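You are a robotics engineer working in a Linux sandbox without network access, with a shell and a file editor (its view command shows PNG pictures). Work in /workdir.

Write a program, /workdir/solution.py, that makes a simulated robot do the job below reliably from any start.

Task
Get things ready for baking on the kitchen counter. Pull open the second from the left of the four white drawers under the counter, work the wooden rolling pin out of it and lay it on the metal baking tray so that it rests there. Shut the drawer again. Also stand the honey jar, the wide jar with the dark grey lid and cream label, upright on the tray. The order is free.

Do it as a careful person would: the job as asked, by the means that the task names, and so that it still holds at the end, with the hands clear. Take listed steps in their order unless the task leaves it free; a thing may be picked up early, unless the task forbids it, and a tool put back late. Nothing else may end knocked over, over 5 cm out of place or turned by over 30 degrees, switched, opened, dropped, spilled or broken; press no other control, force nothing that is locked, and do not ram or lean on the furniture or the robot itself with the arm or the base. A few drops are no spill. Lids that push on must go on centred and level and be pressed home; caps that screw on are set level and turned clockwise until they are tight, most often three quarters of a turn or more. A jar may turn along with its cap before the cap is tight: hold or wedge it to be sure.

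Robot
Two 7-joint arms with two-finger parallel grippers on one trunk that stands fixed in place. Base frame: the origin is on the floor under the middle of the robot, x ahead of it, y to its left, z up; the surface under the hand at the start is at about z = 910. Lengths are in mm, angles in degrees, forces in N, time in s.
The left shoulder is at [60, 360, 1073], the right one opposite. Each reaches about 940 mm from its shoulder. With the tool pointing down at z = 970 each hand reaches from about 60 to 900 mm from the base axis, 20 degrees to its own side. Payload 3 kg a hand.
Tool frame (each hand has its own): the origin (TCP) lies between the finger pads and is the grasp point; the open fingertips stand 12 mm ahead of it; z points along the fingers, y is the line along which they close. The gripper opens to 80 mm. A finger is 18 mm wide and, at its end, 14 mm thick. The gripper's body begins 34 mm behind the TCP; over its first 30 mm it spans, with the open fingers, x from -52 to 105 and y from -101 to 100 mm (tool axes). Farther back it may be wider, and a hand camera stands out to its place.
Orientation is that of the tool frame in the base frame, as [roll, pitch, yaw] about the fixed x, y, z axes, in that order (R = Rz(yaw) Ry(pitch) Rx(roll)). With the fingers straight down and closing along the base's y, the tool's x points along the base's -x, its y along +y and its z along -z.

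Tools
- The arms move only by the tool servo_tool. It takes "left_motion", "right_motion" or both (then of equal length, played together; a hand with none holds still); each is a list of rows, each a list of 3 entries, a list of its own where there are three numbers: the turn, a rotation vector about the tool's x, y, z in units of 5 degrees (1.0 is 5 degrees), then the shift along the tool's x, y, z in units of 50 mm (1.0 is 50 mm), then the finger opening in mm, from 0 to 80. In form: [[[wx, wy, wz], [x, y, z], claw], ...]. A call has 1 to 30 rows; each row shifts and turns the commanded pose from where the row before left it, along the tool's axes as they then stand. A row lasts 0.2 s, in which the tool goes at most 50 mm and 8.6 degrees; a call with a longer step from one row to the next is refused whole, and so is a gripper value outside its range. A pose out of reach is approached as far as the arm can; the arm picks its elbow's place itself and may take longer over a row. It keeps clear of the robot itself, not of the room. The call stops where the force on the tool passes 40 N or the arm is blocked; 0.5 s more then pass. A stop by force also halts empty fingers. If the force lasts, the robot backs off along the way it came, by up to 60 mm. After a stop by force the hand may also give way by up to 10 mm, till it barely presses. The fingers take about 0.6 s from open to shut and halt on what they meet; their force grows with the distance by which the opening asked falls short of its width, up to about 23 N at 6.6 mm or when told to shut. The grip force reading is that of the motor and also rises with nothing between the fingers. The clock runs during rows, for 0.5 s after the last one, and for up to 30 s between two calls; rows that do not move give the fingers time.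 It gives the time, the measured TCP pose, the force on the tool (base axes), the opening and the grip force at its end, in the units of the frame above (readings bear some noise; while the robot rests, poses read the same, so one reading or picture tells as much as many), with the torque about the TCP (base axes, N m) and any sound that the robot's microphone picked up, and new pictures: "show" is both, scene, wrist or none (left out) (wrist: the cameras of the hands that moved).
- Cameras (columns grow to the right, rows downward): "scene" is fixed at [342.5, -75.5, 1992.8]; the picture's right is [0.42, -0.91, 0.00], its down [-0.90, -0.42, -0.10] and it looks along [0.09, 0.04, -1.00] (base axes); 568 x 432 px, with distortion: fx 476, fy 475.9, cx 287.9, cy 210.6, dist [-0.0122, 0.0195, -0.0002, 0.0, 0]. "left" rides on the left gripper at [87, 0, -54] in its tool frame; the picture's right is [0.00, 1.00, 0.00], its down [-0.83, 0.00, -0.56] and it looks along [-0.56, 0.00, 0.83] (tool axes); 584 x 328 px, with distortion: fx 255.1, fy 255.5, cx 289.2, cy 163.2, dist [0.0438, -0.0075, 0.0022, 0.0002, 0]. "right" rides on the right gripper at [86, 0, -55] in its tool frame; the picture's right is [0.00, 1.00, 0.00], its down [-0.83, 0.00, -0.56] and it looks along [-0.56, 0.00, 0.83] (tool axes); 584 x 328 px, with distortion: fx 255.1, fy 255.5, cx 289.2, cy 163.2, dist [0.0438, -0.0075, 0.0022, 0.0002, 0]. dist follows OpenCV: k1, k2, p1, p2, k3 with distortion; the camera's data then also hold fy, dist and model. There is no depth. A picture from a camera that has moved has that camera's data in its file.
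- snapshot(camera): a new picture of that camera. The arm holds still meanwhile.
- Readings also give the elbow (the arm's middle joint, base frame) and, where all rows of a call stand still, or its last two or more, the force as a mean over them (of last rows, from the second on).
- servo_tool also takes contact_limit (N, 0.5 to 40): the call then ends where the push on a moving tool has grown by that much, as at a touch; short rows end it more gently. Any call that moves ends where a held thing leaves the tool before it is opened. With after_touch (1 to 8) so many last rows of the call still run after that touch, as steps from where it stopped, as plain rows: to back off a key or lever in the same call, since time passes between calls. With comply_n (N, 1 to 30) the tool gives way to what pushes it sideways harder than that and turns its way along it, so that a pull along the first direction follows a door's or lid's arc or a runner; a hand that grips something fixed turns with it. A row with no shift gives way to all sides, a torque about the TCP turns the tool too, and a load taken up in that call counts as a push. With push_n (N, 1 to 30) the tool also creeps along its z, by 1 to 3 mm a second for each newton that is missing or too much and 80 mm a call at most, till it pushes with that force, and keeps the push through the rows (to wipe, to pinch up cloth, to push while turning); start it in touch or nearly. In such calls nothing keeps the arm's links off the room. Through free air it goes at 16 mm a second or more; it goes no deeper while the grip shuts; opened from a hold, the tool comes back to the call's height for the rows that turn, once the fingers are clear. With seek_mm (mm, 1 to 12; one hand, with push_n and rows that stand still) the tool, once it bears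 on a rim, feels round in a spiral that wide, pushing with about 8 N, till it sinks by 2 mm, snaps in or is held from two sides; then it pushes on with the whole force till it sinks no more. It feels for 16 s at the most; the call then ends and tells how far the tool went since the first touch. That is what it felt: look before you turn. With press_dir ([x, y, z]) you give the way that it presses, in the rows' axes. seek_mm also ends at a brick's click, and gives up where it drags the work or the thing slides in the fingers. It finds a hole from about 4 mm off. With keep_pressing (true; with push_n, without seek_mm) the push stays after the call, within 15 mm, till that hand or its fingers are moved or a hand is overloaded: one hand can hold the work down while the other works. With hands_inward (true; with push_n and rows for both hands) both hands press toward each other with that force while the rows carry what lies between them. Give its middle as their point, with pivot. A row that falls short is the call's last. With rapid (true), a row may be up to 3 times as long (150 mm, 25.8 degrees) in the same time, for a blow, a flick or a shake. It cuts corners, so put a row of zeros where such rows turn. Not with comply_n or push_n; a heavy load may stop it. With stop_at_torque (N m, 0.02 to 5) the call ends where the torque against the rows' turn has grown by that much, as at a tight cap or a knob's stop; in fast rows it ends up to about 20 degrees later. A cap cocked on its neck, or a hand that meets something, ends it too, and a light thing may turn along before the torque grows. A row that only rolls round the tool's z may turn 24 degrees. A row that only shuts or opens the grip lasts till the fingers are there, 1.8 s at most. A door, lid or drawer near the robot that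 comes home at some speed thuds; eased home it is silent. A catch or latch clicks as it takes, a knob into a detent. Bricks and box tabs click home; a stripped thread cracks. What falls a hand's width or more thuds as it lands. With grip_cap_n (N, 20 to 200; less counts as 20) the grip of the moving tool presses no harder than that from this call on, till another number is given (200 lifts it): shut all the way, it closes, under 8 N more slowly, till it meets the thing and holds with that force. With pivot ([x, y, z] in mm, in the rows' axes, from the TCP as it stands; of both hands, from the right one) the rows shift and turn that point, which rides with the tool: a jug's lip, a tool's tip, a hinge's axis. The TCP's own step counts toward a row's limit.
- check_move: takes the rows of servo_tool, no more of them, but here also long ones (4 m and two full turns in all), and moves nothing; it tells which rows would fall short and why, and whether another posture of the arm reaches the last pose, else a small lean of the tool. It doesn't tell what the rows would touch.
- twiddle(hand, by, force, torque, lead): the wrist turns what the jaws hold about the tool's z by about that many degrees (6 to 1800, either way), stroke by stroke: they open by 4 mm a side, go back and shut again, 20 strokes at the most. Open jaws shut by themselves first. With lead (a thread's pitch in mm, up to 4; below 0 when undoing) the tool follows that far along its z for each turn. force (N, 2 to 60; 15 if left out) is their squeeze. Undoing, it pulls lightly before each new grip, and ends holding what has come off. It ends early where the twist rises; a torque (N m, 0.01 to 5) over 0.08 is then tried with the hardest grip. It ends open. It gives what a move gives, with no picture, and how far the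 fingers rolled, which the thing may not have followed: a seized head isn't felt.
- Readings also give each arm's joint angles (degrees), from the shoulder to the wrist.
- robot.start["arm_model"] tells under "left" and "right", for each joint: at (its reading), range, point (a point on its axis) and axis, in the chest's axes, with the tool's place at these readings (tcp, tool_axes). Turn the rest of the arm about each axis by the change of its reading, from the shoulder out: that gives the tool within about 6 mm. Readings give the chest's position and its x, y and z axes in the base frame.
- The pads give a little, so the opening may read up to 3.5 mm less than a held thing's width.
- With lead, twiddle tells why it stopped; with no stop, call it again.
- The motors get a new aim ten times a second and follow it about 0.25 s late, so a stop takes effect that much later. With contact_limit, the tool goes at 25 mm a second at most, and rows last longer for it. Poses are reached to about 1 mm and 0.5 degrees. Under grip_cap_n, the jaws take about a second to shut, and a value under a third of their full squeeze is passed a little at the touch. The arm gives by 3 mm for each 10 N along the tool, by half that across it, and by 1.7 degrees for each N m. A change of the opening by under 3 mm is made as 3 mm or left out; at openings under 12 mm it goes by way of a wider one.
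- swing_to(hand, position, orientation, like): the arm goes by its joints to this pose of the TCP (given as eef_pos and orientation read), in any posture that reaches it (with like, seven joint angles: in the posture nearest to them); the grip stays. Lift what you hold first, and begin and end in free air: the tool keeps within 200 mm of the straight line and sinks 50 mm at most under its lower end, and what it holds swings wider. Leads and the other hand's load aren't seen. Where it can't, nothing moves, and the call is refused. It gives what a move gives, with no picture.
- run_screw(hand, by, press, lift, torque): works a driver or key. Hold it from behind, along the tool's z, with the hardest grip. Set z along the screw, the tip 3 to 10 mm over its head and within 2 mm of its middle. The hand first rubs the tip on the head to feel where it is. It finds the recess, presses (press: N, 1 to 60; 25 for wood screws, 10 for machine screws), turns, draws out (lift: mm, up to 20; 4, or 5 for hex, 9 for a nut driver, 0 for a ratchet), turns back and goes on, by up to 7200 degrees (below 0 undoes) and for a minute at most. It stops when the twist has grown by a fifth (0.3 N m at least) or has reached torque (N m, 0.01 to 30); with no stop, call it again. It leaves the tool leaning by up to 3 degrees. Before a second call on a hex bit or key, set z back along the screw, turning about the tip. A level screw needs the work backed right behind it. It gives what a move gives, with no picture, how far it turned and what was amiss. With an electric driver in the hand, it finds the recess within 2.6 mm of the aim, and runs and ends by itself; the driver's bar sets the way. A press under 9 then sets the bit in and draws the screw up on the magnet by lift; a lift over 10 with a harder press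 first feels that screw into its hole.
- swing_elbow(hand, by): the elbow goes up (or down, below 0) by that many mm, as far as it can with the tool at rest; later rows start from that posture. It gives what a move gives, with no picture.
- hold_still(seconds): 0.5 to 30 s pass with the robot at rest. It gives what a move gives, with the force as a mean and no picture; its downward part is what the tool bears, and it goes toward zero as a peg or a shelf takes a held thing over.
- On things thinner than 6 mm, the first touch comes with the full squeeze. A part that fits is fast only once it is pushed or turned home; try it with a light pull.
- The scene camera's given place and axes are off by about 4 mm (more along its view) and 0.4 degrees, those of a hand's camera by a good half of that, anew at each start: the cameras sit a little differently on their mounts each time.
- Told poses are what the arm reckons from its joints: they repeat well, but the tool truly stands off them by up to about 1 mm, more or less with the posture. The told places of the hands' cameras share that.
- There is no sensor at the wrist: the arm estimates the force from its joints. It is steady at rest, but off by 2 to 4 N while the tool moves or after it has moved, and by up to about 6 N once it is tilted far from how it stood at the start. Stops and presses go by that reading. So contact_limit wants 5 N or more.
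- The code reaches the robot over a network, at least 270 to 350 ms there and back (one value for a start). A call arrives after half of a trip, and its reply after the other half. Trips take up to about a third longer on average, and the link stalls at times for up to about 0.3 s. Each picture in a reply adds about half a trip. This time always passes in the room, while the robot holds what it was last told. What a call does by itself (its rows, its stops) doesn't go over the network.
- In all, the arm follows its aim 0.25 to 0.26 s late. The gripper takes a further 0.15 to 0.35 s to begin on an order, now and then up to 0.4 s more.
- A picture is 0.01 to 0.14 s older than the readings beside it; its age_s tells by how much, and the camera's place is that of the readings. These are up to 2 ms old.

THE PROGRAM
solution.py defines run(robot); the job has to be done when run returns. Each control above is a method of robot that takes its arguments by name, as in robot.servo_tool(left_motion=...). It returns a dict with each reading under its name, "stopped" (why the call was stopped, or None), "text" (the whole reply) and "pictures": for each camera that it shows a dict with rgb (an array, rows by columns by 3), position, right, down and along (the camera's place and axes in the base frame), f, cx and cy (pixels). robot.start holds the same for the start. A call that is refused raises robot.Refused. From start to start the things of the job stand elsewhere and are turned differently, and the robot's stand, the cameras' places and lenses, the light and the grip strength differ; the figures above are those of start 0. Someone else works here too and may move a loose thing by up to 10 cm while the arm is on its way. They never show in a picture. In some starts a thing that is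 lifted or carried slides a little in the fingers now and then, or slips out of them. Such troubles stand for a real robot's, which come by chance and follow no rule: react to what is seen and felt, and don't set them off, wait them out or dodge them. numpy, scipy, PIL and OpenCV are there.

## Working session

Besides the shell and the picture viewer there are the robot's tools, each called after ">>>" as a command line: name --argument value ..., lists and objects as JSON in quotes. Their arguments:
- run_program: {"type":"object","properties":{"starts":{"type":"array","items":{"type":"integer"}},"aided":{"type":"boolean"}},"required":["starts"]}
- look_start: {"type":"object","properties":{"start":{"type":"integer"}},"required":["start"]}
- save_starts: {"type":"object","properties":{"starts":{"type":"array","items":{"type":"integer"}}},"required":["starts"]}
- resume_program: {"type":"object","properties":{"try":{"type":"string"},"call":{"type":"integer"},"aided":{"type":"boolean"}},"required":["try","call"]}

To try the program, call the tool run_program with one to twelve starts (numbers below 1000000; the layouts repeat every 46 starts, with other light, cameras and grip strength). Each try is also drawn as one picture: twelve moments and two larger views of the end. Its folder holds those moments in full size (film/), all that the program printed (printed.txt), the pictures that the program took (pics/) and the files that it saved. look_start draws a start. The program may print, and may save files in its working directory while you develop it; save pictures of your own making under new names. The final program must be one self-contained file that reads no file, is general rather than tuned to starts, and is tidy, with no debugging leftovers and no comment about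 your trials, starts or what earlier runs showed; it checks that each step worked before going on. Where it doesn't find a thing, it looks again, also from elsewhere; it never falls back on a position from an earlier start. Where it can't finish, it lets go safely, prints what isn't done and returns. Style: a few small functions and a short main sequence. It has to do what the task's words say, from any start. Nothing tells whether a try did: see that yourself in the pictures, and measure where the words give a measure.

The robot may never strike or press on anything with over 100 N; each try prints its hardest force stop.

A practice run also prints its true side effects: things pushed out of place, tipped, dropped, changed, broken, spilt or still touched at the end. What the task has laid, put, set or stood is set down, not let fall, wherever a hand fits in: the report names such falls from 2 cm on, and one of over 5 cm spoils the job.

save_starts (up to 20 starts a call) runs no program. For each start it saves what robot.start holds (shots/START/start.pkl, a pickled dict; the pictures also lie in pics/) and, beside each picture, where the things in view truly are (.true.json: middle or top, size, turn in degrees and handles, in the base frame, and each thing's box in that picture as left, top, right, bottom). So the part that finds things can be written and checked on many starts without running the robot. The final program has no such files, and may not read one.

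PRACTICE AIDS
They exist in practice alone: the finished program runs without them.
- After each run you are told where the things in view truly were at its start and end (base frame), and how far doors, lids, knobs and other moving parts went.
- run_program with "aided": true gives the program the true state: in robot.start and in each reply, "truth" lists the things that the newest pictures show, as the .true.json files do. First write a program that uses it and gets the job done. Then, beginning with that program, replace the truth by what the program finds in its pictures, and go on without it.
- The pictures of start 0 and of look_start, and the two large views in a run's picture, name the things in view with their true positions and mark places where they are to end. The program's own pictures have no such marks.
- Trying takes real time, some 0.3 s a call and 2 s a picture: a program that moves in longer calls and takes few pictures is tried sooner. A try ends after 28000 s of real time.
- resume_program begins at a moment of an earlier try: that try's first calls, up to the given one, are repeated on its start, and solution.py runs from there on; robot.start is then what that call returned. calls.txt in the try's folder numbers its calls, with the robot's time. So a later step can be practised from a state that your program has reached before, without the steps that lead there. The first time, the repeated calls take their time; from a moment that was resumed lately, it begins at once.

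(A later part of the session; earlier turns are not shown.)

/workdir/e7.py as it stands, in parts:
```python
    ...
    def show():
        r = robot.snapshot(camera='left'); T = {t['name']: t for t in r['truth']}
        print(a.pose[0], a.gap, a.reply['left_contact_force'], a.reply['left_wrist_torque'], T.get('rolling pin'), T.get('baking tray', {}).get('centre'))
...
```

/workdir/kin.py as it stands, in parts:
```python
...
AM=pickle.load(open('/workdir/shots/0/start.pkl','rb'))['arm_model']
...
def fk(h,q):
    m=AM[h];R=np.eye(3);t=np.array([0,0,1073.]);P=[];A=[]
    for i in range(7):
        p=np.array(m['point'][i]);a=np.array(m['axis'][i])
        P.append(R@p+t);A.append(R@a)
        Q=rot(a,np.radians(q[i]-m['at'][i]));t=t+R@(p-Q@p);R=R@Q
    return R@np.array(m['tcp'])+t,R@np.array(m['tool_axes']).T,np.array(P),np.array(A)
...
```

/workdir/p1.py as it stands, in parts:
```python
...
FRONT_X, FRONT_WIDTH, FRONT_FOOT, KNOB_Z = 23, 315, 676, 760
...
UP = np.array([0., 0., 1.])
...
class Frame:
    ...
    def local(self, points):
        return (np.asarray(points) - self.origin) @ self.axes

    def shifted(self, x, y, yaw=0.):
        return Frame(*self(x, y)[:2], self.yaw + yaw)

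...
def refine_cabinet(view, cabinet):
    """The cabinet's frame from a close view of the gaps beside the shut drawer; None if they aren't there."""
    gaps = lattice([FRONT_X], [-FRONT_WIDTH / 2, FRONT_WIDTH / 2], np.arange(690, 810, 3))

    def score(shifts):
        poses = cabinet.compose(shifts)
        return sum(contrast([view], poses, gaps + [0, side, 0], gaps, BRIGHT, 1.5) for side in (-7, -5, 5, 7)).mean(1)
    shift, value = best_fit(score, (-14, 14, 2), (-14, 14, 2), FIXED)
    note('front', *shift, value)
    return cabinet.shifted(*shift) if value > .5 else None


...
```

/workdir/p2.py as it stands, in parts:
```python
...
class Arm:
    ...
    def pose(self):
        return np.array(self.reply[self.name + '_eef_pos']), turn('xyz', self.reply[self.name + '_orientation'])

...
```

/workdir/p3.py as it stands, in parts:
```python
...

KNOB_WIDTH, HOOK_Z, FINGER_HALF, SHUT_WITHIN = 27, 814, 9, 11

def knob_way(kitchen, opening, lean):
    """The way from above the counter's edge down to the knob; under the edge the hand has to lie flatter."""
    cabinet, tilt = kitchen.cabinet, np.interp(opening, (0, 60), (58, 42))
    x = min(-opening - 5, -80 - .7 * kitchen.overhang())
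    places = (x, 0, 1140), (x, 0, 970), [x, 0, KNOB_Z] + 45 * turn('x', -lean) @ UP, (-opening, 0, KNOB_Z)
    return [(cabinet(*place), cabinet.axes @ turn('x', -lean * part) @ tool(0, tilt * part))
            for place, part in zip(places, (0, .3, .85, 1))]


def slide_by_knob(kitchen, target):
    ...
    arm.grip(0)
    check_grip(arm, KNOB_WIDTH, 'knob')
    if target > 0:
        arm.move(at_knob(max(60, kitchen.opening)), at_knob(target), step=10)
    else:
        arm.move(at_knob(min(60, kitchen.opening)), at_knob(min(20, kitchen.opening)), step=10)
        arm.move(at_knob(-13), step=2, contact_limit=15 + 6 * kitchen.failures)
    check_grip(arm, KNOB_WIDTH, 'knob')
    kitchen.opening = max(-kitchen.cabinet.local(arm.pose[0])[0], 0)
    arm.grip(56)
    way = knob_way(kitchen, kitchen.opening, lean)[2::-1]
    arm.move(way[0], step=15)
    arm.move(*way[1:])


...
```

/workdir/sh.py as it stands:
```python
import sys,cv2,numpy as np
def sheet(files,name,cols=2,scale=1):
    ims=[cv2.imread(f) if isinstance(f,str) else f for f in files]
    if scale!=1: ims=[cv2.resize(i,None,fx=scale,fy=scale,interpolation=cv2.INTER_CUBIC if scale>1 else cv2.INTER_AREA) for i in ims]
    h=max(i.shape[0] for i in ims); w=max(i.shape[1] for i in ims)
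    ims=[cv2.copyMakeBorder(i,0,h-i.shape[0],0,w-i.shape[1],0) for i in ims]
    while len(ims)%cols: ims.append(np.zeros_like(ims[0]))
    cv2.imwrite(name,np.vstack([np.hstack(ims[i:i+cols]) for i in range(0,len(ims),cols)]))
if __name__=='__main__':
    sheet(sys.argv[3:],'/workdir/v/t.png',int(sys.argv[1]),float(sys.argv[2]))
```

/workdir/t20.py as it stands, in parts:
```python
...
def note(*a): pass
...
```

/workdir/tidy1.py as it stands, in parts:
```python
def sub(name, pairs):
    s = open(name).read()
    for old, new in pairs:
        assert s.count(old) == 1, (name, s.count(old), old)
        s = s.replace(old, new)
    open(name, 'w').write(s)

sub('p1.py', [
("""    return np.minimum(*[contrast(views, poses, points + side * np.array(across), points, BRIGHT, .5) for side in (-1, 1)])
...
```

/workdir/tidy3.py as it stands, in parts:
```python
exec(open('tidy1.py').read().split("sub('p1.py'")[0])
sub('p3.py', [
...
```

```bash
cd /workdir && python - <<'E'
exec(open('tidy1.py').read().split("sub('p1.py'")[0])
sub('p1.py',[('''"""The cabinet's frame from a close view of the gaps beside the shut drawer; None if they aren't there."""''',
 '''"""The cabinet's frame, averaged with a close view of the gaps beside the shut drawer; None if they don't show."""'''),
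 ('return cabinet.shifted(*shift) if value > .5 else None','return cabinet.shifted(*shift / 2) if value > .5 else None')])
sub('p3.py',[('KNOB_WIDTH, HOOK_Z, FINGER_HALF, SHUT_WITHIN = 27, 814, 9, 11','KNOB_WIDTH, KNOB_GRIP_X, HOOK_Z, FINGER_HALF, SHUT_WITHIN = 27, 2, 814, 9, 11'),
 ("@ UP, (-opening, 0, KNOB_Z)","@ UP, (KNOB_GRIP_X - opening, 0, KNOB_Z)"),
 ("kitchen.opening = max(-kitchen.cabinet.local(arm.pose[0])[0], 0)","kitchen.opening = max(KNOB_GRIP_X - kitchen.cabinet.local(arm.pose[0])[0], 0)")])
E
cat p1.py p2.py p3.py | grep -v "^ *note(" > solution.py; diff sol_038.py solution.py; awk 'length>120{print FILENAME": "FNR": "length}' solution.py; cp solution.py sol_040.py; cat p1.py p2.py p3.py shim.py > solution.py; python -c "import ast;ast.parse(open('solution.py').read())"
```

```text
167c167
<     """The cabinet's frame from a close view of the gaps beside the shut drawer; None if they aren't there."""
---
>     """The cabinet's frame, averaged with a close view of the gaps beside the shut drawer; None if they don't show."""
174c174
<     return cabinet.shifted(*shift) if value > .5 else None
---
>     return cabinet.shifted(*shift / 2) if value > .5 else None
665c665
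< KNOB_WIDTH, HOOK_Z, FINGER_HALF, SHUT_WITHIN = 27, 814, 9, 11
---
> KNOB_WIDTH, KNOB_GRIP_X, HOOK_Z, FINGER_HALF, SHUT_WITHIN = 27, 2, 814, 9, 11
672c672
<     places = (x, 0, 1140), (x, 0, 970), [x, 0, KNOB_Z] + 45 * turn('x', -lean) @ UP, (-opening, 0, KNOB_Z)
---
>     places = (x, 0, 1140), (x, 0, 970), [x, 0, KNOB_Z] + 45 * turn('x', -lean) @ UP, (KNOB_GRIP_X - opening, 0, KNOB_Z)
701c701
<     kitchen.opening = max(-kitchen.cabinet.local(arm.pose[0])[0], 0)
---
>     kitchen.opening = max(KNOB_GRIP_X - kitchen.cabinet.local(arm.pose[0])[0], 0)
```

>>> run_program --starts '[200,12,55,72]' --aided true

```text
start 200: the program ran to its end; ended at 262 s after 115 calls; force stops 0; side effects: none; picture: runs/040_start200/film.png
truly, at the start (base frame, mm): second counter drawer middle [721.0, 162.0, 731.0], slid to 0.0 (shut 0.0, open 370.0); baking tray middle [682.0, -10.0, 922.0], turned -14.0 degrees; jar of honey middle [908.0, -173.0, 962.0], turned -3.0 degrees; rice cooker lid middle [890.0, -440.0, 1135.0], turned -90.0 degrees; rice cooker lever middle [733.0, -462.0, 974.0], slid to -0.0 (shut 0.0, open 16.0); rice cooker pot middle [890.0, -440.0, 1033.0], turned -90.0 degrees; rice cooker middle [884.0, -441.0, 1005.0], turned -82.0 degrees; bottle of soy sauce middle [1010.0, -160.0, 1027.0], turned -75.0 degrees; cumin jar middle [930.0, -30.0, 955.0], turned -75.0 degrees
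truly, at the end (base frame, mm): second counter drawer middle [721.0, 162.0, 731.0], slid to 0.2 (shut 0.0, open 370.0); rolling pin middle [682.0, 35.0, 946.0], turned -104.0 degrees; baking tray middle [682.0, -10.0, 922.0], turned -14.0 degrees; jar of honey middle [754.0, -85.0, 966.0], turned 47.0 degrees
truly, parts that move: second counter drawer slides from 0 (shut) to 370 (open) mm: 0 at the start, 0 to 361.5 on the way, 0.2 at the end; rice cooker lever slides from 0 (shut) to 16 (open) mm: -0 at the start, -0 to -0 on the way, -0 at the end; third counter drawer slides from 0 (shut) to 370 (open) mm: 0 at the start, 0 to 0 on the way, 0 at the end; fourth counter drawer slides from 0 (shut) to 370 (open) mm: 0 at the start, 0 to 0 on the way, 0 at the end; first counter drawer slides from 0 (shut) to 370 (open) mm: 0 at the start, 0 to 0 on the way, 0 at the end; second counter door turns from 0 (shut) to 100 (open) degrees: 0 at the start, 0 to 0 on the way, 0 at the end
Done.

start 12: the program ran to its end; ended at 259 s after 110 calls; force stops 0; side effects: none; picture: runs/040_start12/film.png
truly, at the start (base frame, mm): second counter drawer middle [771.0, 113.0, 731.0], slid to 0.0 (shut 0.0, open 370.0); baking tray middle [755.0, 6.0, 922.0], turned 146.0 degrees; jar of honey middle [937.0, -244.0, 962.0], turned -91.0 degrees
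truly, at the end (base frame, mm): second counter drawer middle [771.0, 113.0, 731.0], slid to 0.2 (shut 0.0, open 370.0); rolling pin middle [725.0, -29.0, 946.0], turned -124.0 degrees; baking tray middle [755.0, 6.0, 922.0], turned 146.0 degrees; jar of honey middle [865.0, -4.0, 966.0], turned -39.0 degrees
truly, parts that move: second counter drawer slides from 0 (shut) to 370 (open) mm: 0 at the start, 0 to 352.6 on the way, 0.2 at the end; rice cooker lever slides from 0 (shut) to 16 (open) mm: -0 at the start, -0 to -0 on the way, -0 at the end; third counter drawer slides from 0 (shut) to 370 (open) mm: 0 at the start, 0 to 0 on the way, 0 at the end; fourth counter drawer slides from 0 (shut) to 370 (open) mm: 0 at the start, 0 to 0 on the way, 0 at the end; first counter drawer slides from 0 (shut) to 370 (open) mm: 0 at the start, 0 to 0 on the way, 0 at the end; second counter door turns from 0 (shut) to 100 (open) degrees: 0 at the start, 0 to 0 on the way, 0 at the end
Done.

start 55: the program ran to its end; ended at 288 s after 121 calls; force stops 0; side effects: none; picture: runs/040_start55/film.png
truly, at the start (base frame, mm): second counter drawer middle [671.0, 112.0, 731.0], slid to 0.0 (shut 0.0, open 370.0); baking tray middle [571.0, -122.0, 922.0], turned 82.0 degrees; jar of honey middle [854.0, -202.0, 962.0], turned 79.0 degrees; rice cooker lever middle [683.0, -512.0, 974.0], slid to -0.0 (shut 0.0, open 16.0); rice cooker lid middle [840.0, -490.0, 1135.0], turned -90.0 degrees; cumin jar middle [880.0, -80.0, 955.0], turned -75.0 degrees; jug of lemonade middle [943.0, 240.0, 995.0], turned 110.0 degrees; rice cooker pot middle [840.0, -490.0, 1033.0], turned -90.0 degrees; rice cooker middle [834.0, -491.0, 1005.0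], turned -82.0 degrees; bottle of soy sauce middle [960.0, -210.0, 1027.0], turned -75.0 degrees; bottle of vanilla essence middle [900.0, 0.0, 965.0], turned -75.0 degrees; third counter drawer middle [671.0, -202.0, 731.0], slid to 0.0 (shut 0.0, open 370.0); tin of peas middle [970.0, 105.0, 952.0], turned -75.0 degrees; jar of instant coffee middle [960.0, -100.0, 972.0], turned -75.0 degrees
truly, at the end (base frame, mm): second counter drawer middle [671.0, 112.0, 731.0], slid to 0.1 (shut 0.0, open 370.0); rolling pin middle [526.0, -104.0, 946.0], turned -8.0 degrees; baking tray middle [571.0, -122.0, 922.0], turned 82.0 degrees; jar of honey middle [606.0, -224.0, 966.0], turned 82.0 degrees; rice cooker lever middle [683.0, -512.0, 974.0], slid to -0.0 (shut 0.0, open 16.0)
truly, parts that move: second counter drawer slides from 0 (shut) to 370 (open) mm: 0 at the start, 0 to 322.4 on the way, 0.1 at the end; rice cooker lever slides from 0 (shut) to 16 (open) mm: -0 at the start, -0 to -0 on the way, -0 at the end; third counter drawer slides from 0 (shut) to 370 (open) mm: 0 at the start, 0 to 0 on the way, 0 at the end; fourth counter drawer slides from 0 (shut) to 370 (open) mm: 0 at the start, 0 to 0 on the way, 0 at the end; first counter drawer slides from 0 (shut) to 370 (open) mm: 0 at the start, 0 to 0 on the way, 0 at the end; second counter door turns from 0 (shut) to 100 (open) degrees: 0 at the start, 0 to 0 on the way, 0 at the end
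Done.

start 72: the program ran to its end; ended at 255 s after 112 calls; force stops 0; side effects: none; picture: runs/040_start72/film.png
truly, at the start (base frame, mm): second counter drawer middle [671.0, 13.0, 731.0], slid to 0.0 (shut 0.0, open 370.0); baking tray middle [634.0, -102.0, 922.0], turned 155.0 degrees; jar of honey middle [870.0, -298.0, 962.0], turned 171.0 degrees
truly, at the end (base frame, mm): second counter drawer middle [671.0, 13.0, 731.0], slid to 0.1 (shut 0.0, open 370.0); rolling pin middle [607.0, -137.0, 946.0], turned 65.0 degrees; baking tray middle [634.0, -102.0, 922.0], turned 155.0 degrees; jar of honey middle [743.0, -90.0, 966.0], turned -172.0 degrees
truly, parts that move: second counter drawer slides from 0 (shut) to 370 (open) mm: 0 at the start, 0 to 316.4 on the way, 0.1 at the end; rice cooker lever slides from 0 (shut) to 16 (open) mm: -0 at the start, -0 to -0 on the way, -0 at the end; third counter drawer slides from 0 (shut) to 370 (open) mm: 0 at the start, 0 to 0 on the way, 0 at the end; first counter drawer slides from 0 (shut) to 370 (open) mm: 0 at the start, 0 to 0 on the way, 0 at the end; second counter door turns from 0 (shut) to 100 (open) degrees: 0 at the start, 0 to 0 on the way, 0 at the end
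Done.
```

```bash
cd /workdir && cp sol_040.py solution.py; for s in 200 12 55 72; do echo == $s; python lg.py 040_start$s | grep -E "slide_by_knob|# front" | sed -n '2,6p;11,14p' | cut -c1-150; done
```

```text
== 200
36 snap R slide_by_knob
  # front -2.76 0.26 0.0 2.25
37 R slide_by_knob 83 [516 160 758] [-133 47 -142] F [0 2 -3] gap 56
38 R [g slide_by_knob] 84 [516 161 758] [-133 47 -142] F [0 3 -2] gap 25
39 R slide_by_knob 88 [376 162 760] [-142 36 -156] F [3 8 -5] gap 26
101 R slide_by_knob 229 [396 161 760] [-142 35 -156] F [1 0 -3] gap 56
102 R [g slide_by_knob] 231 [395 162 759] [-142 35 -156] F [1 5 -3] gap 25
103 R slide_by_knob 234 [494 162 759] [-137 43 -147] F [-3 6 -3] gap 25
104 R slide_by_knob 236 [516 161 759] [-135 45 -145] F [17 10 -2] gap 25 stopped in row 7 (R hand): touch
== 12
35 snap R slide_by_knob
  # front 6.5 1.5 0.0 2.25
36 R slide_by_knob 81 [575 107 760] [-133 47 -142] F [0 0 -2] gap 56
37 R [g slide_by_knob] 83 [575 110 757] [-133 47 -142] F [4 11 -3] gap 25
38 R slide_by_knob 87 [433 110 757] [-142 36 -156] F [2 19 -10] gap 25
96 R slide_by_knob 227 [456 107 759] [-142 36 -156] F [1 -1 0] gap 56
97 R [g slide_by_knob] 228 [454 110 758] [-142 36 -156] F [0 7 0] gap 26
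98 R slide_by_knob 232 [551 110 758] [-137 43 -147] F [-2 14 -7] gap 26
99 R slide_by_knob 234 [570 110 757] [-135 44 -145] F [9 6 -2] gap 26 stopped in row 7 (R hand): touch
== 55
35 snap R slide_by_knob
  # front -3.0 -1.0 0.0 2.46
36 R slide_by_knob 82 [466 113 761] [-133 48 -141] F [0 2 0] gap 56
37 R [g slide_by_knob] 85 [465 113 760] [-133 48 -141] F [0 3 0] gap 26
38 R slide_by_knob 89 [328 114 762] [-142 36 -156] F [3 0 8] gap 26
107 R slide_by_knob 257 [347 113 760] [-143 36 -156] F [-1 1 1] gap 56
108 R [g slide_by_knob] 258 [347 113 760] [-143 36 -156] F [0 1 2] gap 26
109 R slide_by_knob 262 [446 113 760] [-136 44 -147] F [-3 -1 2] gap 26
110 R slide_by_knob 266 [469 113 760] [-133 46 -143] F [-2 3 -1] gap 26 stopped in row 16 (R hand): touch
== 72
35 snap R slide_by_knob
  # front 7.24 0.24 0.0 2.26
36 R slide_by_knob 79 [472 12 760] [-133 47 -141] F [0 2 1] gap 55
37 R [g slide_by_knob] 81 [472 12 760] [-132 47 -141] F [-1 3 0] gap 25
38 R slide_by_knob 84 [333 12 759] [-142 36 -155] F [3 8 -1] gap 25
98 R slide_by_knob 223 [350 11 760] [-142 35 -155] F [2 0 -1] gap 56
99 R [g slide_by_knob] 225 [350 12 760] [-142 36 -155] F [1 4 -1] gap 25
100 R slide_by_knob 228 [454 12 759] [-137 43 -146] F [4 5 0] gap 25
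101 R slide_by_knob 231 [467 12 759] [-134 46 -143] F [0 1 0] gap 25 stopped in row 13 (R hand): touch
```

```bash
cd /workdir && cmp solution.py sol_040.py && grep -c "note(" solution.py
```

```text
0
```

>>> run_program --starts '[2004,2005,2006,2007,2008,2009,2010,2011,2012,2013,2014,2015]'

```text
start 2004: the program ran to its end; ended at 258 s after 112 calls; force stops 0; side effects: none; picture: runs/041_start2004/film.png
truly, at the start (base frame, mm): second counter drawer middle [671.0, 13.0, 731.0], slid to 0.0 (shut 0.0, open 370.0); baking tray middle [634.0, -102.0, 922.0], turned 155.0 degrees; jar of honey middle [870.0, -298.0, 962.0], turned 171.0 degrees
truly, at the end (base frame, mm): second counter drawer middle [671.0, 13.0, 731.0], slid to -0.0 (shut 0.0, open 370.0); rolling pin middle [647.0, -57.0, 946.0], turned 65.0 degrees; baking tray middle [634.0, -102.0, 922.0], turned 155.0 degrees; jar of honey middle [694.0, -188.0, 966.0], turned -173.0 degrees
truly, parts that move: second counter drawer slides from 0 (shut) to 370 (open) mm: 0 at the start, 0 to 320.5 on the way, -0 at the end; rice cooker lever slides from 0 (shut) to 16 (open) mm: -0 at the start, -0 to -0 on the way, -0 at the end; third counter drawer slides from 0 (shut) to 370 (open) mm: 0 at the start, 0 to 0 on the way, 0 at the end; first counter drawer slides from 0 (shut) to 370 (open) mm: 0 at the start, 0 to 0 on the way, 0 at the end; second counter door turns from 0 (shut) to 100 (open) degrees: 0 at the start, 0 to 0 on the way, 0 at the end
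Done.

start 2005: the program ran to its end; ended at 265 s after 110 calls; force stops 0; side effects: none; picture: runs/041_start2005/film.png
truly, at the start (base frame, mm): second counter drawer middle [771.0, 112.0, 731.0], slid to 0.0 (shut 0.0, open 370.0); baking tray middle [698.0, -69.0, 922.0], turned 172.0 degrees; jar of honey middle [922.0, -165.0, 962.0], turned 104.0 degrees
truly, at the end (base frame, mm): second counter drawer middle [771.0, 112.0, 731.0], slid to -0.0 (shut 0.0, open 370.0); rolling pin middle [701.0, -22.0, 946.0], turned 82.0 degrees; baking tray middle [698.0, -69.0, 922.0], turned 172.0 degrees; jar of honey middle [788.0, -133.0, 966.0], turned 109.0 degrees
truly, parts that move: second counter drawer slides from 0 (shut) to 370 (open) mm: 0 at the start, 0 to 356.8 on the way, -0 at the end; rice cooker lever slides from 0 (shut) to 16 (open) mm: -0 at the start, -0 to -0 on the way, -0 at the end; third counter drawer slides from 0 (shut) to 370 (open) mm: 0 at the start, 0 to 0 on the way, 0 at the end; first counter drawer slides from 0 (shut) to 370 (open) mm: 0 at the start, 0 to 0 on the way, 0 at the end; second counter door turns from 0 (shut) to 100 (open) degrees: 0 at the start, 0 to 0 on the way, 0 at the end
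Done.

start 2006: the program ran to its end; ended at 269 s after 119 calls; force stops 0; side effects: none; picture: runs/041_start2006/film.png
truly, at the start (base frame, mm): second counter drawer middle [721.0, 212.0, 731.0], slid to 0.0 (shut 0.0, open 370.0); baking tray middle [690.0, 106.0, 922.0], turned 113.0 degrees; jar of honey middle [900.0, -156.0, 962.0], turned -119.0 degrees; rice cooker lid middle [890.0, -390.0, 1135.0], turned -90.0 degrees; rice cooker lever middle [733.0, -412.0, 974.0], slid to -0.0 (shut 0.0, open 16.0); rice cooker pot middle [890.0, -390.0, 1033.0], turned -90.0 degrees; rice cooker middle [884.0, -391.0, 1005.0], turned -82.0 degrees; cumin jar middle [930.0, 20.0, 955.0], turned -75.0 degrees; bottle of soy sauce middle [1010.0, -110.0, 1027.0], turned -75.0 degrees; jar of instant coffee middle [1010.0, 0.0, 972.0], turned -75.0 degrees; bottle of vanilla essence middle [950.0, 100.0, 965.0], turned -75.0 degrees
truly, at the end (base frame, mm): second counter drawer middle [721.0, 212.0, 731.0], slid to -0.0 (shut 0.0, open 370.0); rolling pin middle [645.0, 95.0, 946.0], turned 24.0 degrees; baking tray middle [690.0, 106.0, 922.0], turned 113.0 degrees; jar of honey middle [776.0, 42.0, 966.0], turned -48.0 degrees
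truly, parts that move: second counter drawer slides from 0 (shut) to 370 (open) mm: 0 at the start, 0 to 358.3 on the way, -0 at the end; rice cooker lever slides from 0 (shut) to 16 (open) mm: -0 at the start, -0 to -0 on the way, -0 at the end; third counter drawer slides from 0 (shut) to 370 (open) mm: 0 at the start, 0 to 0 on the way, 0 at the end; first counter drawer slides from 0 (shut) to 370 (open) mm: 0 at the start, 0 to 0 on the way, 0 at the end; second counter door turns from 0 (shut) to 100 (open) degrees: 0 at the start, 0 to 0 on the way, 0 at the end
Done.

start 2007: the program ran to its end; ended at 250 s after 112 calls; force stops 0; side effects: none; picture: runs/041_start2007/film.png
truly, at the start (base frame, mm): second counter drawer middle [721.0, -38.0, 731.0], slid to 0.0 (shut 0.0, open 370.0); baking tray middle [693.0, -199.0, 922.0], turned -23.0 degrees; jar of honey middle [930.0, -310.0, 962.0], turned -75.0 degrees; jug of lemonade middle [993.0, 90.0, 995.0], turned 110.0 degrees
truly, at the end (base frame, mm): second counter drawer middle [721.0, -38.0, 731.0], slid to 0.1 (shut 0.0, open 370.0); rolling pin middle [698.0, -160.0, 946.0], turned -113.0 degrees; baking tray middle [693.0, -199.0, 922.0], turned -23.0 degrees; jar of honey middle [753.0, -289.0, 966.0], turned -73.0 degrees
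truly, parts that move: second counter drawer slides from 0 (shut) to 370 (open) mm: 0 at the start, 0 to 358.2 on the way, 0.1 at the end; rice cooker lever slides from 0 (shut) to 16 (open) mm: -0 at the start, -0 to -0 on the way, -0 at the end; third counter drawer slides from 0 (shut) to 370 (open) mm: 0 at the start, 0 to 0 on the way, 0 at the end; first counter drawer slides from 0 (shut) to 370 (open) mm: 0 at the start, 0 to 0 on the way, 0 at the end; second counter door turns from 0 (shut) to 100 (open) degrees: 0 at the start, 0 to 0 on the way, 0 at the end
Done.

start 2008: the program ran to its end; ended at 242 s after 108 calls; force stops 0; side effects: none; picture: runs/041_start2008/film.png
truly, at the start (base frame, mm): second counter drawer middle [721.0, 212.0, 731.0], slid to 0.0 (shut 0.0, open 370.0); baking tray middle [693.0, 107.0, 922.0], turned 166.0 degrees; jar of honey middle [826.0, -103.0, 962.0], turned -133.0 degrees; rice cooker lever middle [733.0, -412.0, 974.0], slid to -0.0 (shut 0.0, open 16.0)
truly, at the end (base frame, mm): second counter drawer middle [721.0, 212.0, 731.0], slid to 0.2 (shut 0.0, open 370.0); rolling pin middle [700.0, 148.0, 946.0], turned -103.0 degrees; baking tray middle [693.0, 107.0, 922.0], turned 166.0 degrees; jar of honey middle [770.0, 31.0, 966.0], turned -122.0 degrees
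truly, parts that move: second counter drawer slides from 0 (shut) to 370 (open) mm: 0 at the start, 0 to 355.1 on the way, 0.2 at the end; rice cooker lever slides from 0 (shut) to 16 (open) mm: -0 at the start, -0 to -0 on the way, -0 at the end; third counter drawer slides from 0 (shut) to 370 (open) mm: 0 at the start, 0 to 0 on the way, 0 at the end; first counter drawer slides from 0 (shut) to 370 (open) mm: 0 at the start, 0 to 0 on the way, 0 at the end; second counter door turns from 0 (shut) to 100 (open) degrees: 0 at the start, 0 to 0 on the way, 0 at the end
Done.

start 2009: the program ran to its end; ended at 392 s after 164 calls; force stops 0; side effects: none; picture: runs/041_start2009/film.png
truly, at the start (base frame, mm): second counter drawer middle [771.0, 112.0, 731.0], slid to 0.0 (shut 0.0, open 370.0); baking tray middle [763.0, 24.0, 922.0], turned -171.0 degrees; jar of honey middle [964.0, -242.0, 962.0], turned 87.0 degrees; rice cooker lever middle [783.0, -512.0, 974.0], slid to -0.0 (shut 0.0, open 16.0)
truly, at the end (base frame, mm): second counter drawer middle [771.0, 112.0, 731.0], slid to -0.0 (shut 0.0, open 370.0); rolling pin middle [749.0, 60.0, 946.0], turned -81.0 degrees; baking tray middle [763.0, 24.0, 922.0], turned -171.0 degrees; jar of honey middle [1041.0, -292.0, 962.0], turned 87.0 degrees
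truly, parts that move: second counter drawer slides from 0 (shut) to 370 (open) mm: 0 at the start, 0 to 354.2 on the way, -0 at the end; rice cooker lever slides from 0 (shut) to 16 (open) mm: -0 at the start, -0 to -0 on the way, -0 at the end; third counter drawer slides from 0 (shut) to 370 (open) mm: 0 at the start, 0 to 0 on the way, 0 at the end; left sliding window slides from 0 (shut) to 800 (open) mm: 0 at the start, 0 to 0 on the way, 0 at the end; first counter drawer slides from 0 (shut) to 370 (open) mm: 0 at the start, 0 to 0 on the way, 0 at the end; second counter door turns from 0 (shut) to 100 (open) degrees: 0 at the start, 0 to 0 on the way, 0 at the end
stand_jar: the jar is out of reach
stand_jar: the jar is out of reach
stand_jar: the jar is out of reach
stand_jar: the jar is out of reach
stand_jar: the jar is out of reach
stand_jar: the jar is out of reach
check_result: the jar does not stand on the tray
check_result: the jar does not stand on the tray
Not done: see above.

start 2010: the program ran to its end; ended at 309 s after 143 calls; force stops 0; side effects: none; picture: runs/041_start2010/film.png
truly, at the start (base frame, mm): second counter drawer middle [721.0, 212.0, 731.0], slid to 0.0 (shut 0.0, open 370.0); baking tray middle [669.0, -3.0, 922.0], turned -177.0 degrees; jar of honey middle [875.0, -107.0, 962.0], turned 8.0 degrees; rice cooker lever middle [733.0, -412.0, 974.0], slid to -0.0 (shut 0.0, open 16.0); rice cooker lid middle [890.0, -390.0, 1135.0], turned -90.0 degrees
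truly, at the end (base frame, mm): second counter drawer middle [721.0, 212.0, 731.0], slid to 0.1 (shut 0.0, open 370.0); rolling pin middle [663.0, 34.0, 946.0], turned -88.0 degrees; baking tray middle [669.0, -3.0, 922.0], turned -177.0 degrees; jar of honey middle [766.0, -58.0, 966.0], turned 70.0 degrees
truly, parts that move: second counter drawer slides from 0 (shut) to 370 (open) mm: 0 at the start, 0 to 358.8 on the way, 0.1 at the end; rice cooker lever slides from 0 (shut) to 16 (open) mm: -0 at the start, -0 to -0 on the way, -0 at the end; third counter drawer slides from 0 (shut) to 370 (open) mm: 0 at the start, 0 to 0 on the way, 0 at the end; first counter drawer slides from 0 (shut) to 370 (open) mm: 0 at the start, 0 to 0 on the way, 0 at the end; second counter door turns from 0 (shut) to 100 (open) degrees: 0 at the start, 0 to 0 on the way, 0 at the end
stand_jar: the jar was moved
Done.

start 2011: the program ran to its end; ended at 356 s after 144 calls; force stops 0; side effects: none; picture: runs/041_start2011/film.png
truly, at the start (base frame, mm): second counter drawer middle [660.0, -359.0, 731.0], slid to 0.0 (shut 0.0, open 370.0); baking tray middle [521.0, -380.0, 922.0], turned 140.0 degrees; jar of honey middle [567.0, -686.0, 962.0], turned 147.0 degrees
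truly, at the end (base frame, mm): second counter drawer middle [660.0, -359.0, 731.0], slid to -0.0 (shut 0.0, open 370.0); rolling pin middle [544.0, -342.0, 946.0], turned -131.0 degrees; baking tray middle [521.0, -380.0, 922.0], turned 140.0 degrees; jar of honey middle [555.0, -483.0, 966.0], turned 166.0 degrees; rice cooker lid middle [354.0, -905.0, 1135.0], turned -135.0 degrees; rice cooker lever middle [227.0, -810.0, 974.0], slid to -0.0 (shut 0.0, open 16.0)
truly, parts that move: second counter drawer slides from 0 (shut) to 370 (open) mm: 0 at the start, 0 to 357.9 on the way, -0 at the end; rice cooker lever slides from 0 (shut) to 16 (open) mm: -0 at the start, -0 to -0 on the way, -0 at the end; third counter drawer slides from 0 (shut) to 370 (open) mm: 0 at the start, 0 to 0 on the way, 0 at the end; first counter drawer slides from 0 (shut) to 370 (open) mm: 0 at the start, 0 to 0 on the way, 0 at the end; second counter door turns from 0 (shut) to 100 (open) degrees: 0 at the start, 0 to 0 on the way, 0 at the end
Done.

start 2012: the program ran to its end; ended at 288 s after 123 calls; force stops 0; side effects: none; picture: runs/041_start2012/film.png
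truly, at the start (base frame, mm): second counter drawer middle [721.0, 162.0, 731.0], slid to 0.0 (shut 0.0, open 370.0); baking tray middle [730.0, 73.0, 922.0], turned -176.0 degrees; jar of honey middle [914.0, -159.0, 962.0], turned 65.0 degrees; rice cooker lid middle [890.0, -440.0, 1135.0], turned -90.0 degrees; rice cooker lever middle [733.0, -462.0, 974.0], slid to -0.0 (shut 0.0, open 16.0); rice cooker pot middle [890.0, -440.0, 1033.0], turned -90.0 degrees; rice cooker middle [884.0, -441.0, 1005.0], turned -82.0 degrees; bottle of soy sauce middle [1010.0, -160.0, 1027.0], turned -75.0 degrees; cumin jar middle [930.0, -30.0, 955.0], turned -75.0 degrees
truly, at the end (base frame, mm): second counter drawer middle [721.0, 162.0, 731.0], slid to 0.5 (shut 0.0, open 370.0); rolling pin middle [716.0, 112.0, 946.0], turned 94.0 degrees; baking tray middle [730.0, 73.0, 922.0], turned -176.0 degrees; jar of honey middle [826.0, 22.0, 966.0], turned 87.0 degrees
truly, parts that move: second counter drawer slides from 0 (shut) to 370 (open) mm: 0 at the start, 0 to 360 on the way, 0.5 at the end; rice cooker lever slides from 0 (shut) to 16 (open) mm: -0 at the start, -0 to -0 on the way, -0 at the end; third counter drawer slides from 0 (shut) to 370 (open) mm: 0 at the start, 0 to 0 on the way, 0 at the end; first counter drawer slides from 0 (shut) to 370 (open) mm: 0 at the start, 0 to 0 on the way, 0 at the end; second counter door turns from 0 (shut) to 100 (open) degrees: 0 at the start, 0 to 0 on the way, 0 at the end
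Done.

start 2013: the program ran to its end; ended at 266 s after 112 calls; force stops 0; side effects: none; picture: runs/041_start2013/film.png
truly, at the start (base frame, mm): second counter drawer middle [771.0, 112.0, 731.0], slid to 0.0 (shut 0.0, open 370.0); baking tray middle [746.0, 3.0, 922.0], turned -127.0 degrees; jar of honey middle [958.0, -254.0, 962.0], turned -78.0 degrees; rice cooker lever middle [783.0, -512.0, 974.0], slid to -0.0 (shut 0.0, open 16.0)
truly, at the end (base frame, mm): second counter drawer middle [771.0, 112.0, 731.0], slid to -0.0 (shut 0.0, open 370.0); rolling pin middle [707.0, 25.0, 946.0], turned -37.0 degrees; baking tray middle [746.0, 3.0, 922.0], turned -127.0 degrees; jar of honey middle [845.0, 45.0, 966.0], turned -13.0 degrees
truly, parts that move: second counter drawer slides from 0 (shut) to 370 (open) mm: 0 at the start, 0 to 354.3 on the way, -0 at the end; rice cooker lever slides from 0 (shut) to 16 (open) mm: -0 at the start, -0 to -0 on the way, -0 at the end; third counter drawer slides from 0 (shut) to 370 (open) mm: 0 at the start, 0 to 0 on the way, 0 at the end; fourth counter drawer slides from 0 (shut) to 370 (open) mm: 0 at the start, 0 to 0 on the way, 0 at the end; first counter drawer slides from 0 (shut) to 370 (open) mm: 0 at the start, 0 to 0 on the way, 0 at the end; second counter door turns from 0 (shut) to 100 (open) degrees: 0 at the start, 0 to 0 on the way, 0 at the end
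Done.

start 2014: the program ran to its end; ended at 366 s after 152 calls; force stops 0; side effects: none; picture: runs/041_start2014/film.png
truly, at the start (base frame, mm): second counter drawer middle [625.0, -395.0, 731.0], slid to 0.0 (shut 0.0, open 370.0); baking tray middle [490.0, -442.0, 922.0], turned 160.0 degrees; jar of honey middle [497.0, -761.0, 962.0], turned 160.0 degrees
truly, at the end (base frame, mm): second counter drawer middle [625.0, -395.0, 731.0], slid to 0.0 (shut 0.0, open 370.0); rolling pin middle [499.0, -398.0, 946.0], turned -110.0 degrees; baking tray middle [490.0, -442.0, 922.0], turned 160.0 degrees; jar of honey middle [558.0, -524.0, 966.0], turned -159.0 degrees; rice cooker lid middle [318.0, -940.0, 1135.0], turned -135.0 degrees; rice cooker lever middle [192.0, -845.0, 974.0], slid to -0.0 (shut 0.0, open 16.0)
truly, parts that move: second counter drawer slides from 0 (shut) to 370 (open) mm: 0 at the start, 0 to 308.8 on the way, 0 at the end; rice cooker lever slides from 0 (shut) to 16 (open) mm: -0 at the start, -0 to -0 on the way, -0 at the end; left sliding window slides from 0 (shut) to 800 (open) mm: 0 at the start, 0 to 0 on the way, 0 at the end; third counter drawer slides from 0 (shut) to 370 (open) mm: 0 at the start, 0 to 0 on the way, 0 at the end; first counter drawer slides from 0 (shut) to 370 (open) mm: 0 at the start, 0 to 0 on the way, 0 at the end; second counter door turns from 0 (shut) to 100 (open) degrees: 0 at the start, 0 to 0 on the way, 0 at the end
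stand_jar: the right arm was stopped short
Done.

start 2015: the program ran to its end; ended at 321 s after 134 calls; force stops 0; side effects: none; picture: runs/041_start2015/film.png
truly, at the start (base frame, mm): second counter drawer middle [821.0, 162.0, 731.0], slid to 0.0 (shut 0.0, open 370.0); baking tray middle [782.0, 6.0, 922.0], turned -87.0 degrees; jar of honey middle [954.0, -187.0, 962.0], turned -17.0 degrees
truly, at the end (base frame, mm): second counter drawer middle [821.0, 162.0, 731.0], slid to 0.2 (shut 0.0, open 370.0); rolling pin middle [737.0, 8.0, 946.0], turned -178.0 degrees; baking tray middle [782.0, 6.0, 922.0], turned -87.0 degrees; jar of honey middle [843.0, -84.0, 966.0], turned 23.0 degrees
truly, parts that move: second counter drawer slides from 0 (shut) to 370 (open) mm: 0 at the start, 0 to 354 on the way, 0.2 at the end; rice cooker lever slides from 0 (shut) to 16 (open) mm: -0 at the start, -0 to -0 on the way, -0 at the end; third counter drawer slides from 0 (shut) to 370 (open) mm: 0 at the start, 0 to 0 on the way, 0 at the end; fourth counter drawer slides from 0 (shut) to 370 (open) mm: 0 at the start, 0 to 0 on the way, 0 at the end; first counter drawer slides from 0 (shut) to 370 (open) mm: 0 at the start, 0 to 0 on the way, 0 at the end; second counter door turns from 0 (shut) to 100 (open) degrees: 0 at the start, 0 to 0 on the way, 0 at the end
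lay_pin: the pin did not come out of the drawer
Done.
```

```bash
cd /workdir && head -34 runs/041_start2009/calls.txt | tr '\n' ';'; echo; ls runs/041_start2009/pics/*.png | head -14 | xargs -n1 basename | tr '\n' ' '; echo; cat e14.py e17.py; cat kin.py; grep -l "out of reach" runs/*/printed.txt
```

```text
1 2.3 s servo_tool;2 4.8 s servo_tool;3 5.2 s snapshot;4 5.8 s snapshot;5 9.4 s swing_to;6 11.3 s swing_to;7 15.6 s servo_tool;8 15.9 s snapshot;9 18.4 s servo_tool;10 18.7 s snapshot;11 20.9 s servo_tool;12 21.3 s snapshot;13 25.7 s servo_tool;14 30.8 s swing_to;15 31.1 s snapshot;16 31.7 s check_move;17 34.3 s servo_tool;18 34.8 s snapshot;19 36.8 s servo_tool;20 38.6 s servo_tool;21 42.4 s swing_to;22 45.2 s swing_to;23 49.4 s servo_tool;24 49.7 s snapshot;25 52.1 s servo_tool;26 52.5 s snapshot;27 54.7 s servo_tool;28 55.1 s snapshot;29 59.4 s servo_tool;30 65.2 s swing_to;31 65.5 s snapshot;32 70.6 s swing_to;33 73.5 s swing_to;34 77.1 s servo_tool;
000_left.png 000_right.png 000_scene.png 003_right.png 005_left.png 010_right.png 013_right.png 015_right.png 020_right.png 023_right.png 032_right.png 034_right.png 037_right.png 041_right.png 

def restore(robot, state, claws):
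    kitchen = Kitchen(robot)
    for k, v in state.items():
        if k in ('cabinet', 'tray', 'pin') and v is not None: v = Frame(*v)
        elif k in ('jar', 'cooker') and v is not None: v = np.array(v)
        setattr(kitchen, k, v)
    for arm, c in zip(kitchen.arms, claws): arm.claw = c
    return kitchen

def _run(robot):
    kitchen = Kitchen(robot)
    attempt(kitchen, locate_cabinet, 2)
    attempt(kitchen, stand_jar, TRIES)
import numpy as np, pickle
from scipy.spatial.transform import Rotation as Rot
from devlib import tool
AM=pickle.load(open('/workdir/shots/0/start.pkl','rb'))['arm_model']
def rot(a,t):
    a=a/np.linalg.norm(a);K=np.array([[0,-a[2],a[1]],[a[2],0,-a[0]],[-a[1],a[0],0]]);return np.eye(3)+np.sin(t)*K+(1-np.cos(t))*K@K
def fk(h,q):
    m=AM[h];R=np.eye(3);t=np.array([0,0,1073.]);P=[];A=[]
    for i in range(7):
        p=np.array(m['point'][i]);a=np.array(m['axis'][i])
        P.append(R@p+t);A.append(R@a)
        Q=rot(a,np.radians(q[i]-m['at'][i]));t=t+R@(p-Q@p);R=R@Q
    return R@np.array(m['tcp'])+t,R@np.array(m['tool_axes']).T,np.array(P),np.array(A)
def ik(h,p,R,q0,fix=None,it=60):
    q=np.array(q0,float);lo,hi=np.array(AM[h]['range']).T
    for _ in range(it):
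        t,S,P,A=fk(h,q)
        e=np.r_[p-t,200*Rot.from_matrix(R@S.T).as_rotvec()]
        if np.linalg.norm(e)<0.3: return q
        J=np.r_[np.cross(A,t-P).T,200*A.T]
        if fix is not None: J[:,fix]=0
        d=np.degrees(J.T@np.linalg.solve(J@J.T+100*np.eye(6),e))
        q=np.clip(q+d*min(1,20/np.abs(d).max()),lo,hi)
    return None
def margin(h,q):
    lo,hi=np.array(AM[h]['range']).T
    return np.minimum(q-lo,hi-q).min()
def sols(h,p,R,n=30,seed=0):
    rng=np.random.default_rng(seed);lo,hi=np.array(AM[h]['range']).T;out=[]
    for _ in range(n):
        q=ik(h,np.array(p,float),R,lo+(hi-lo)*(0.15+0.7*rng.random(7)))
        if q is not None: out.append(q)
    return out
if __name__=='__main__':
    np.set_printoptions(precision=0,suppress=True,linewidth=150)
    print(fk('right',[-77.2, -83.4, 122.0, 107.9, 12.0, -3.9, 79.4])[::2])
    for name,k,yaw in [('a',(468,163),0),('b',(468,13),0),('c',(518,212),0),('d',(605,128),45),('e',(517,-287),-45)]:
        u=np.array([np.cos(np.radians(yaw)),np.sin(np.radians(yaw)),0])
        for h in ('left','right'):
            for s in (0,140):
                S=sols(h,np.r_[k,760]-u*s,tool(yaw,55),40)
                S.sort(key=lambda q:-margin(h,q))
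                print(name,h,s,len(S))
                for q in S[:2]:
                    P=fk(h,q)[2];print('     ',q,round(margin(h,q)),'el',P[3],'wr',P[4])
runs/009_start0/printed.txt
runs/011_start1/printed.txt
runs/011_start33/printed.txt
runs/011_start6/printed.txt
runs/014_start33/printed.txt
runs/020_start0/printed.txt
runs/020_start18/printed.txt
runs/020_start25/printed.txt
runs/020_start30/printed.txt
runs/022_start14/printed.txt
runs/022_start25/printed.txt
runs/041_start2009/printed.txt
```

```bash
cd /workdir && python - <<'E'
from sh import sheet
sheet([f'/workdir/runs/041_start2009/pics/{n}.png' for n in ('013_right','020_right','023_right','041_right')],'/workdir/v/t.png',2,1.0)
E
python lg.py 022_start14 | grep -E "jar \[|out of reach" | head -6 | cut -c1-200
python - <<'E'
import kin, numpy as np
from scipy.optimize import minimize
h='right'; lo,hi=np.array(kin.AM[h]['range']).T; print(lo,hi)
sh=np.array([60,-360,1073.]); u=np.array([981,68,0.]); u/=np.linalg.norm(u)
for z in (1004,975,960):
    def f(q):
        t,R,P,A=kin.fk(h,q); tip=t
        return -(tip-sh)@u+.5*(t[2]-z)**2+.5*((t-sh)@np.array([-u[1],u[0],0]))**2+3000*R[2,1]**2
    r=minimize(f,[0,50,0,30,0,20,-180],bounds=list(zip(lo,hi)))
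    t,R,P,A=kin.fk(h,r.x); print(z,r.x.round(),'reach',round((t-sh)@u,1),t.round(),'tilt',round(np.degrees(np.arccos(-R[2,2]))),'xz',R[2,0].round(2))
E
```

```text
3 snap R locate_cabinet (drawer [771 162 731] 0) (tray [703 16 922] -127 0) (jar [947 -124 962] 147 0)
19 snap R follow_jar (jar [993 -97 962] 146 0)
stand_jar: the jar is out of reach
stand_jar: the jar is out of reach
stand_jar: the jar is out of reach
stand_jar: the jar is out of reach
[-164.  -99. -164.    6. -164.  -33. -209.] [164.  99. 164. 174. 164. 179. 119.]
1004 [  10.   81.  -22.   26. -164.   35.    6.] reach 941.5 [ 999. -295. 1004.] tilt 109 xz 0.95
975 [  19.   97.  -90.   26. -164.   35. -105.] reach 938.9 [ 997. -295.  975.] tilt 92 xz -1.0
960 [   7.   83.  -11.   26. -164.   35. -185.] reach 937.2 [ 995. -295.  960.] tilt 106 xz -0.96
```

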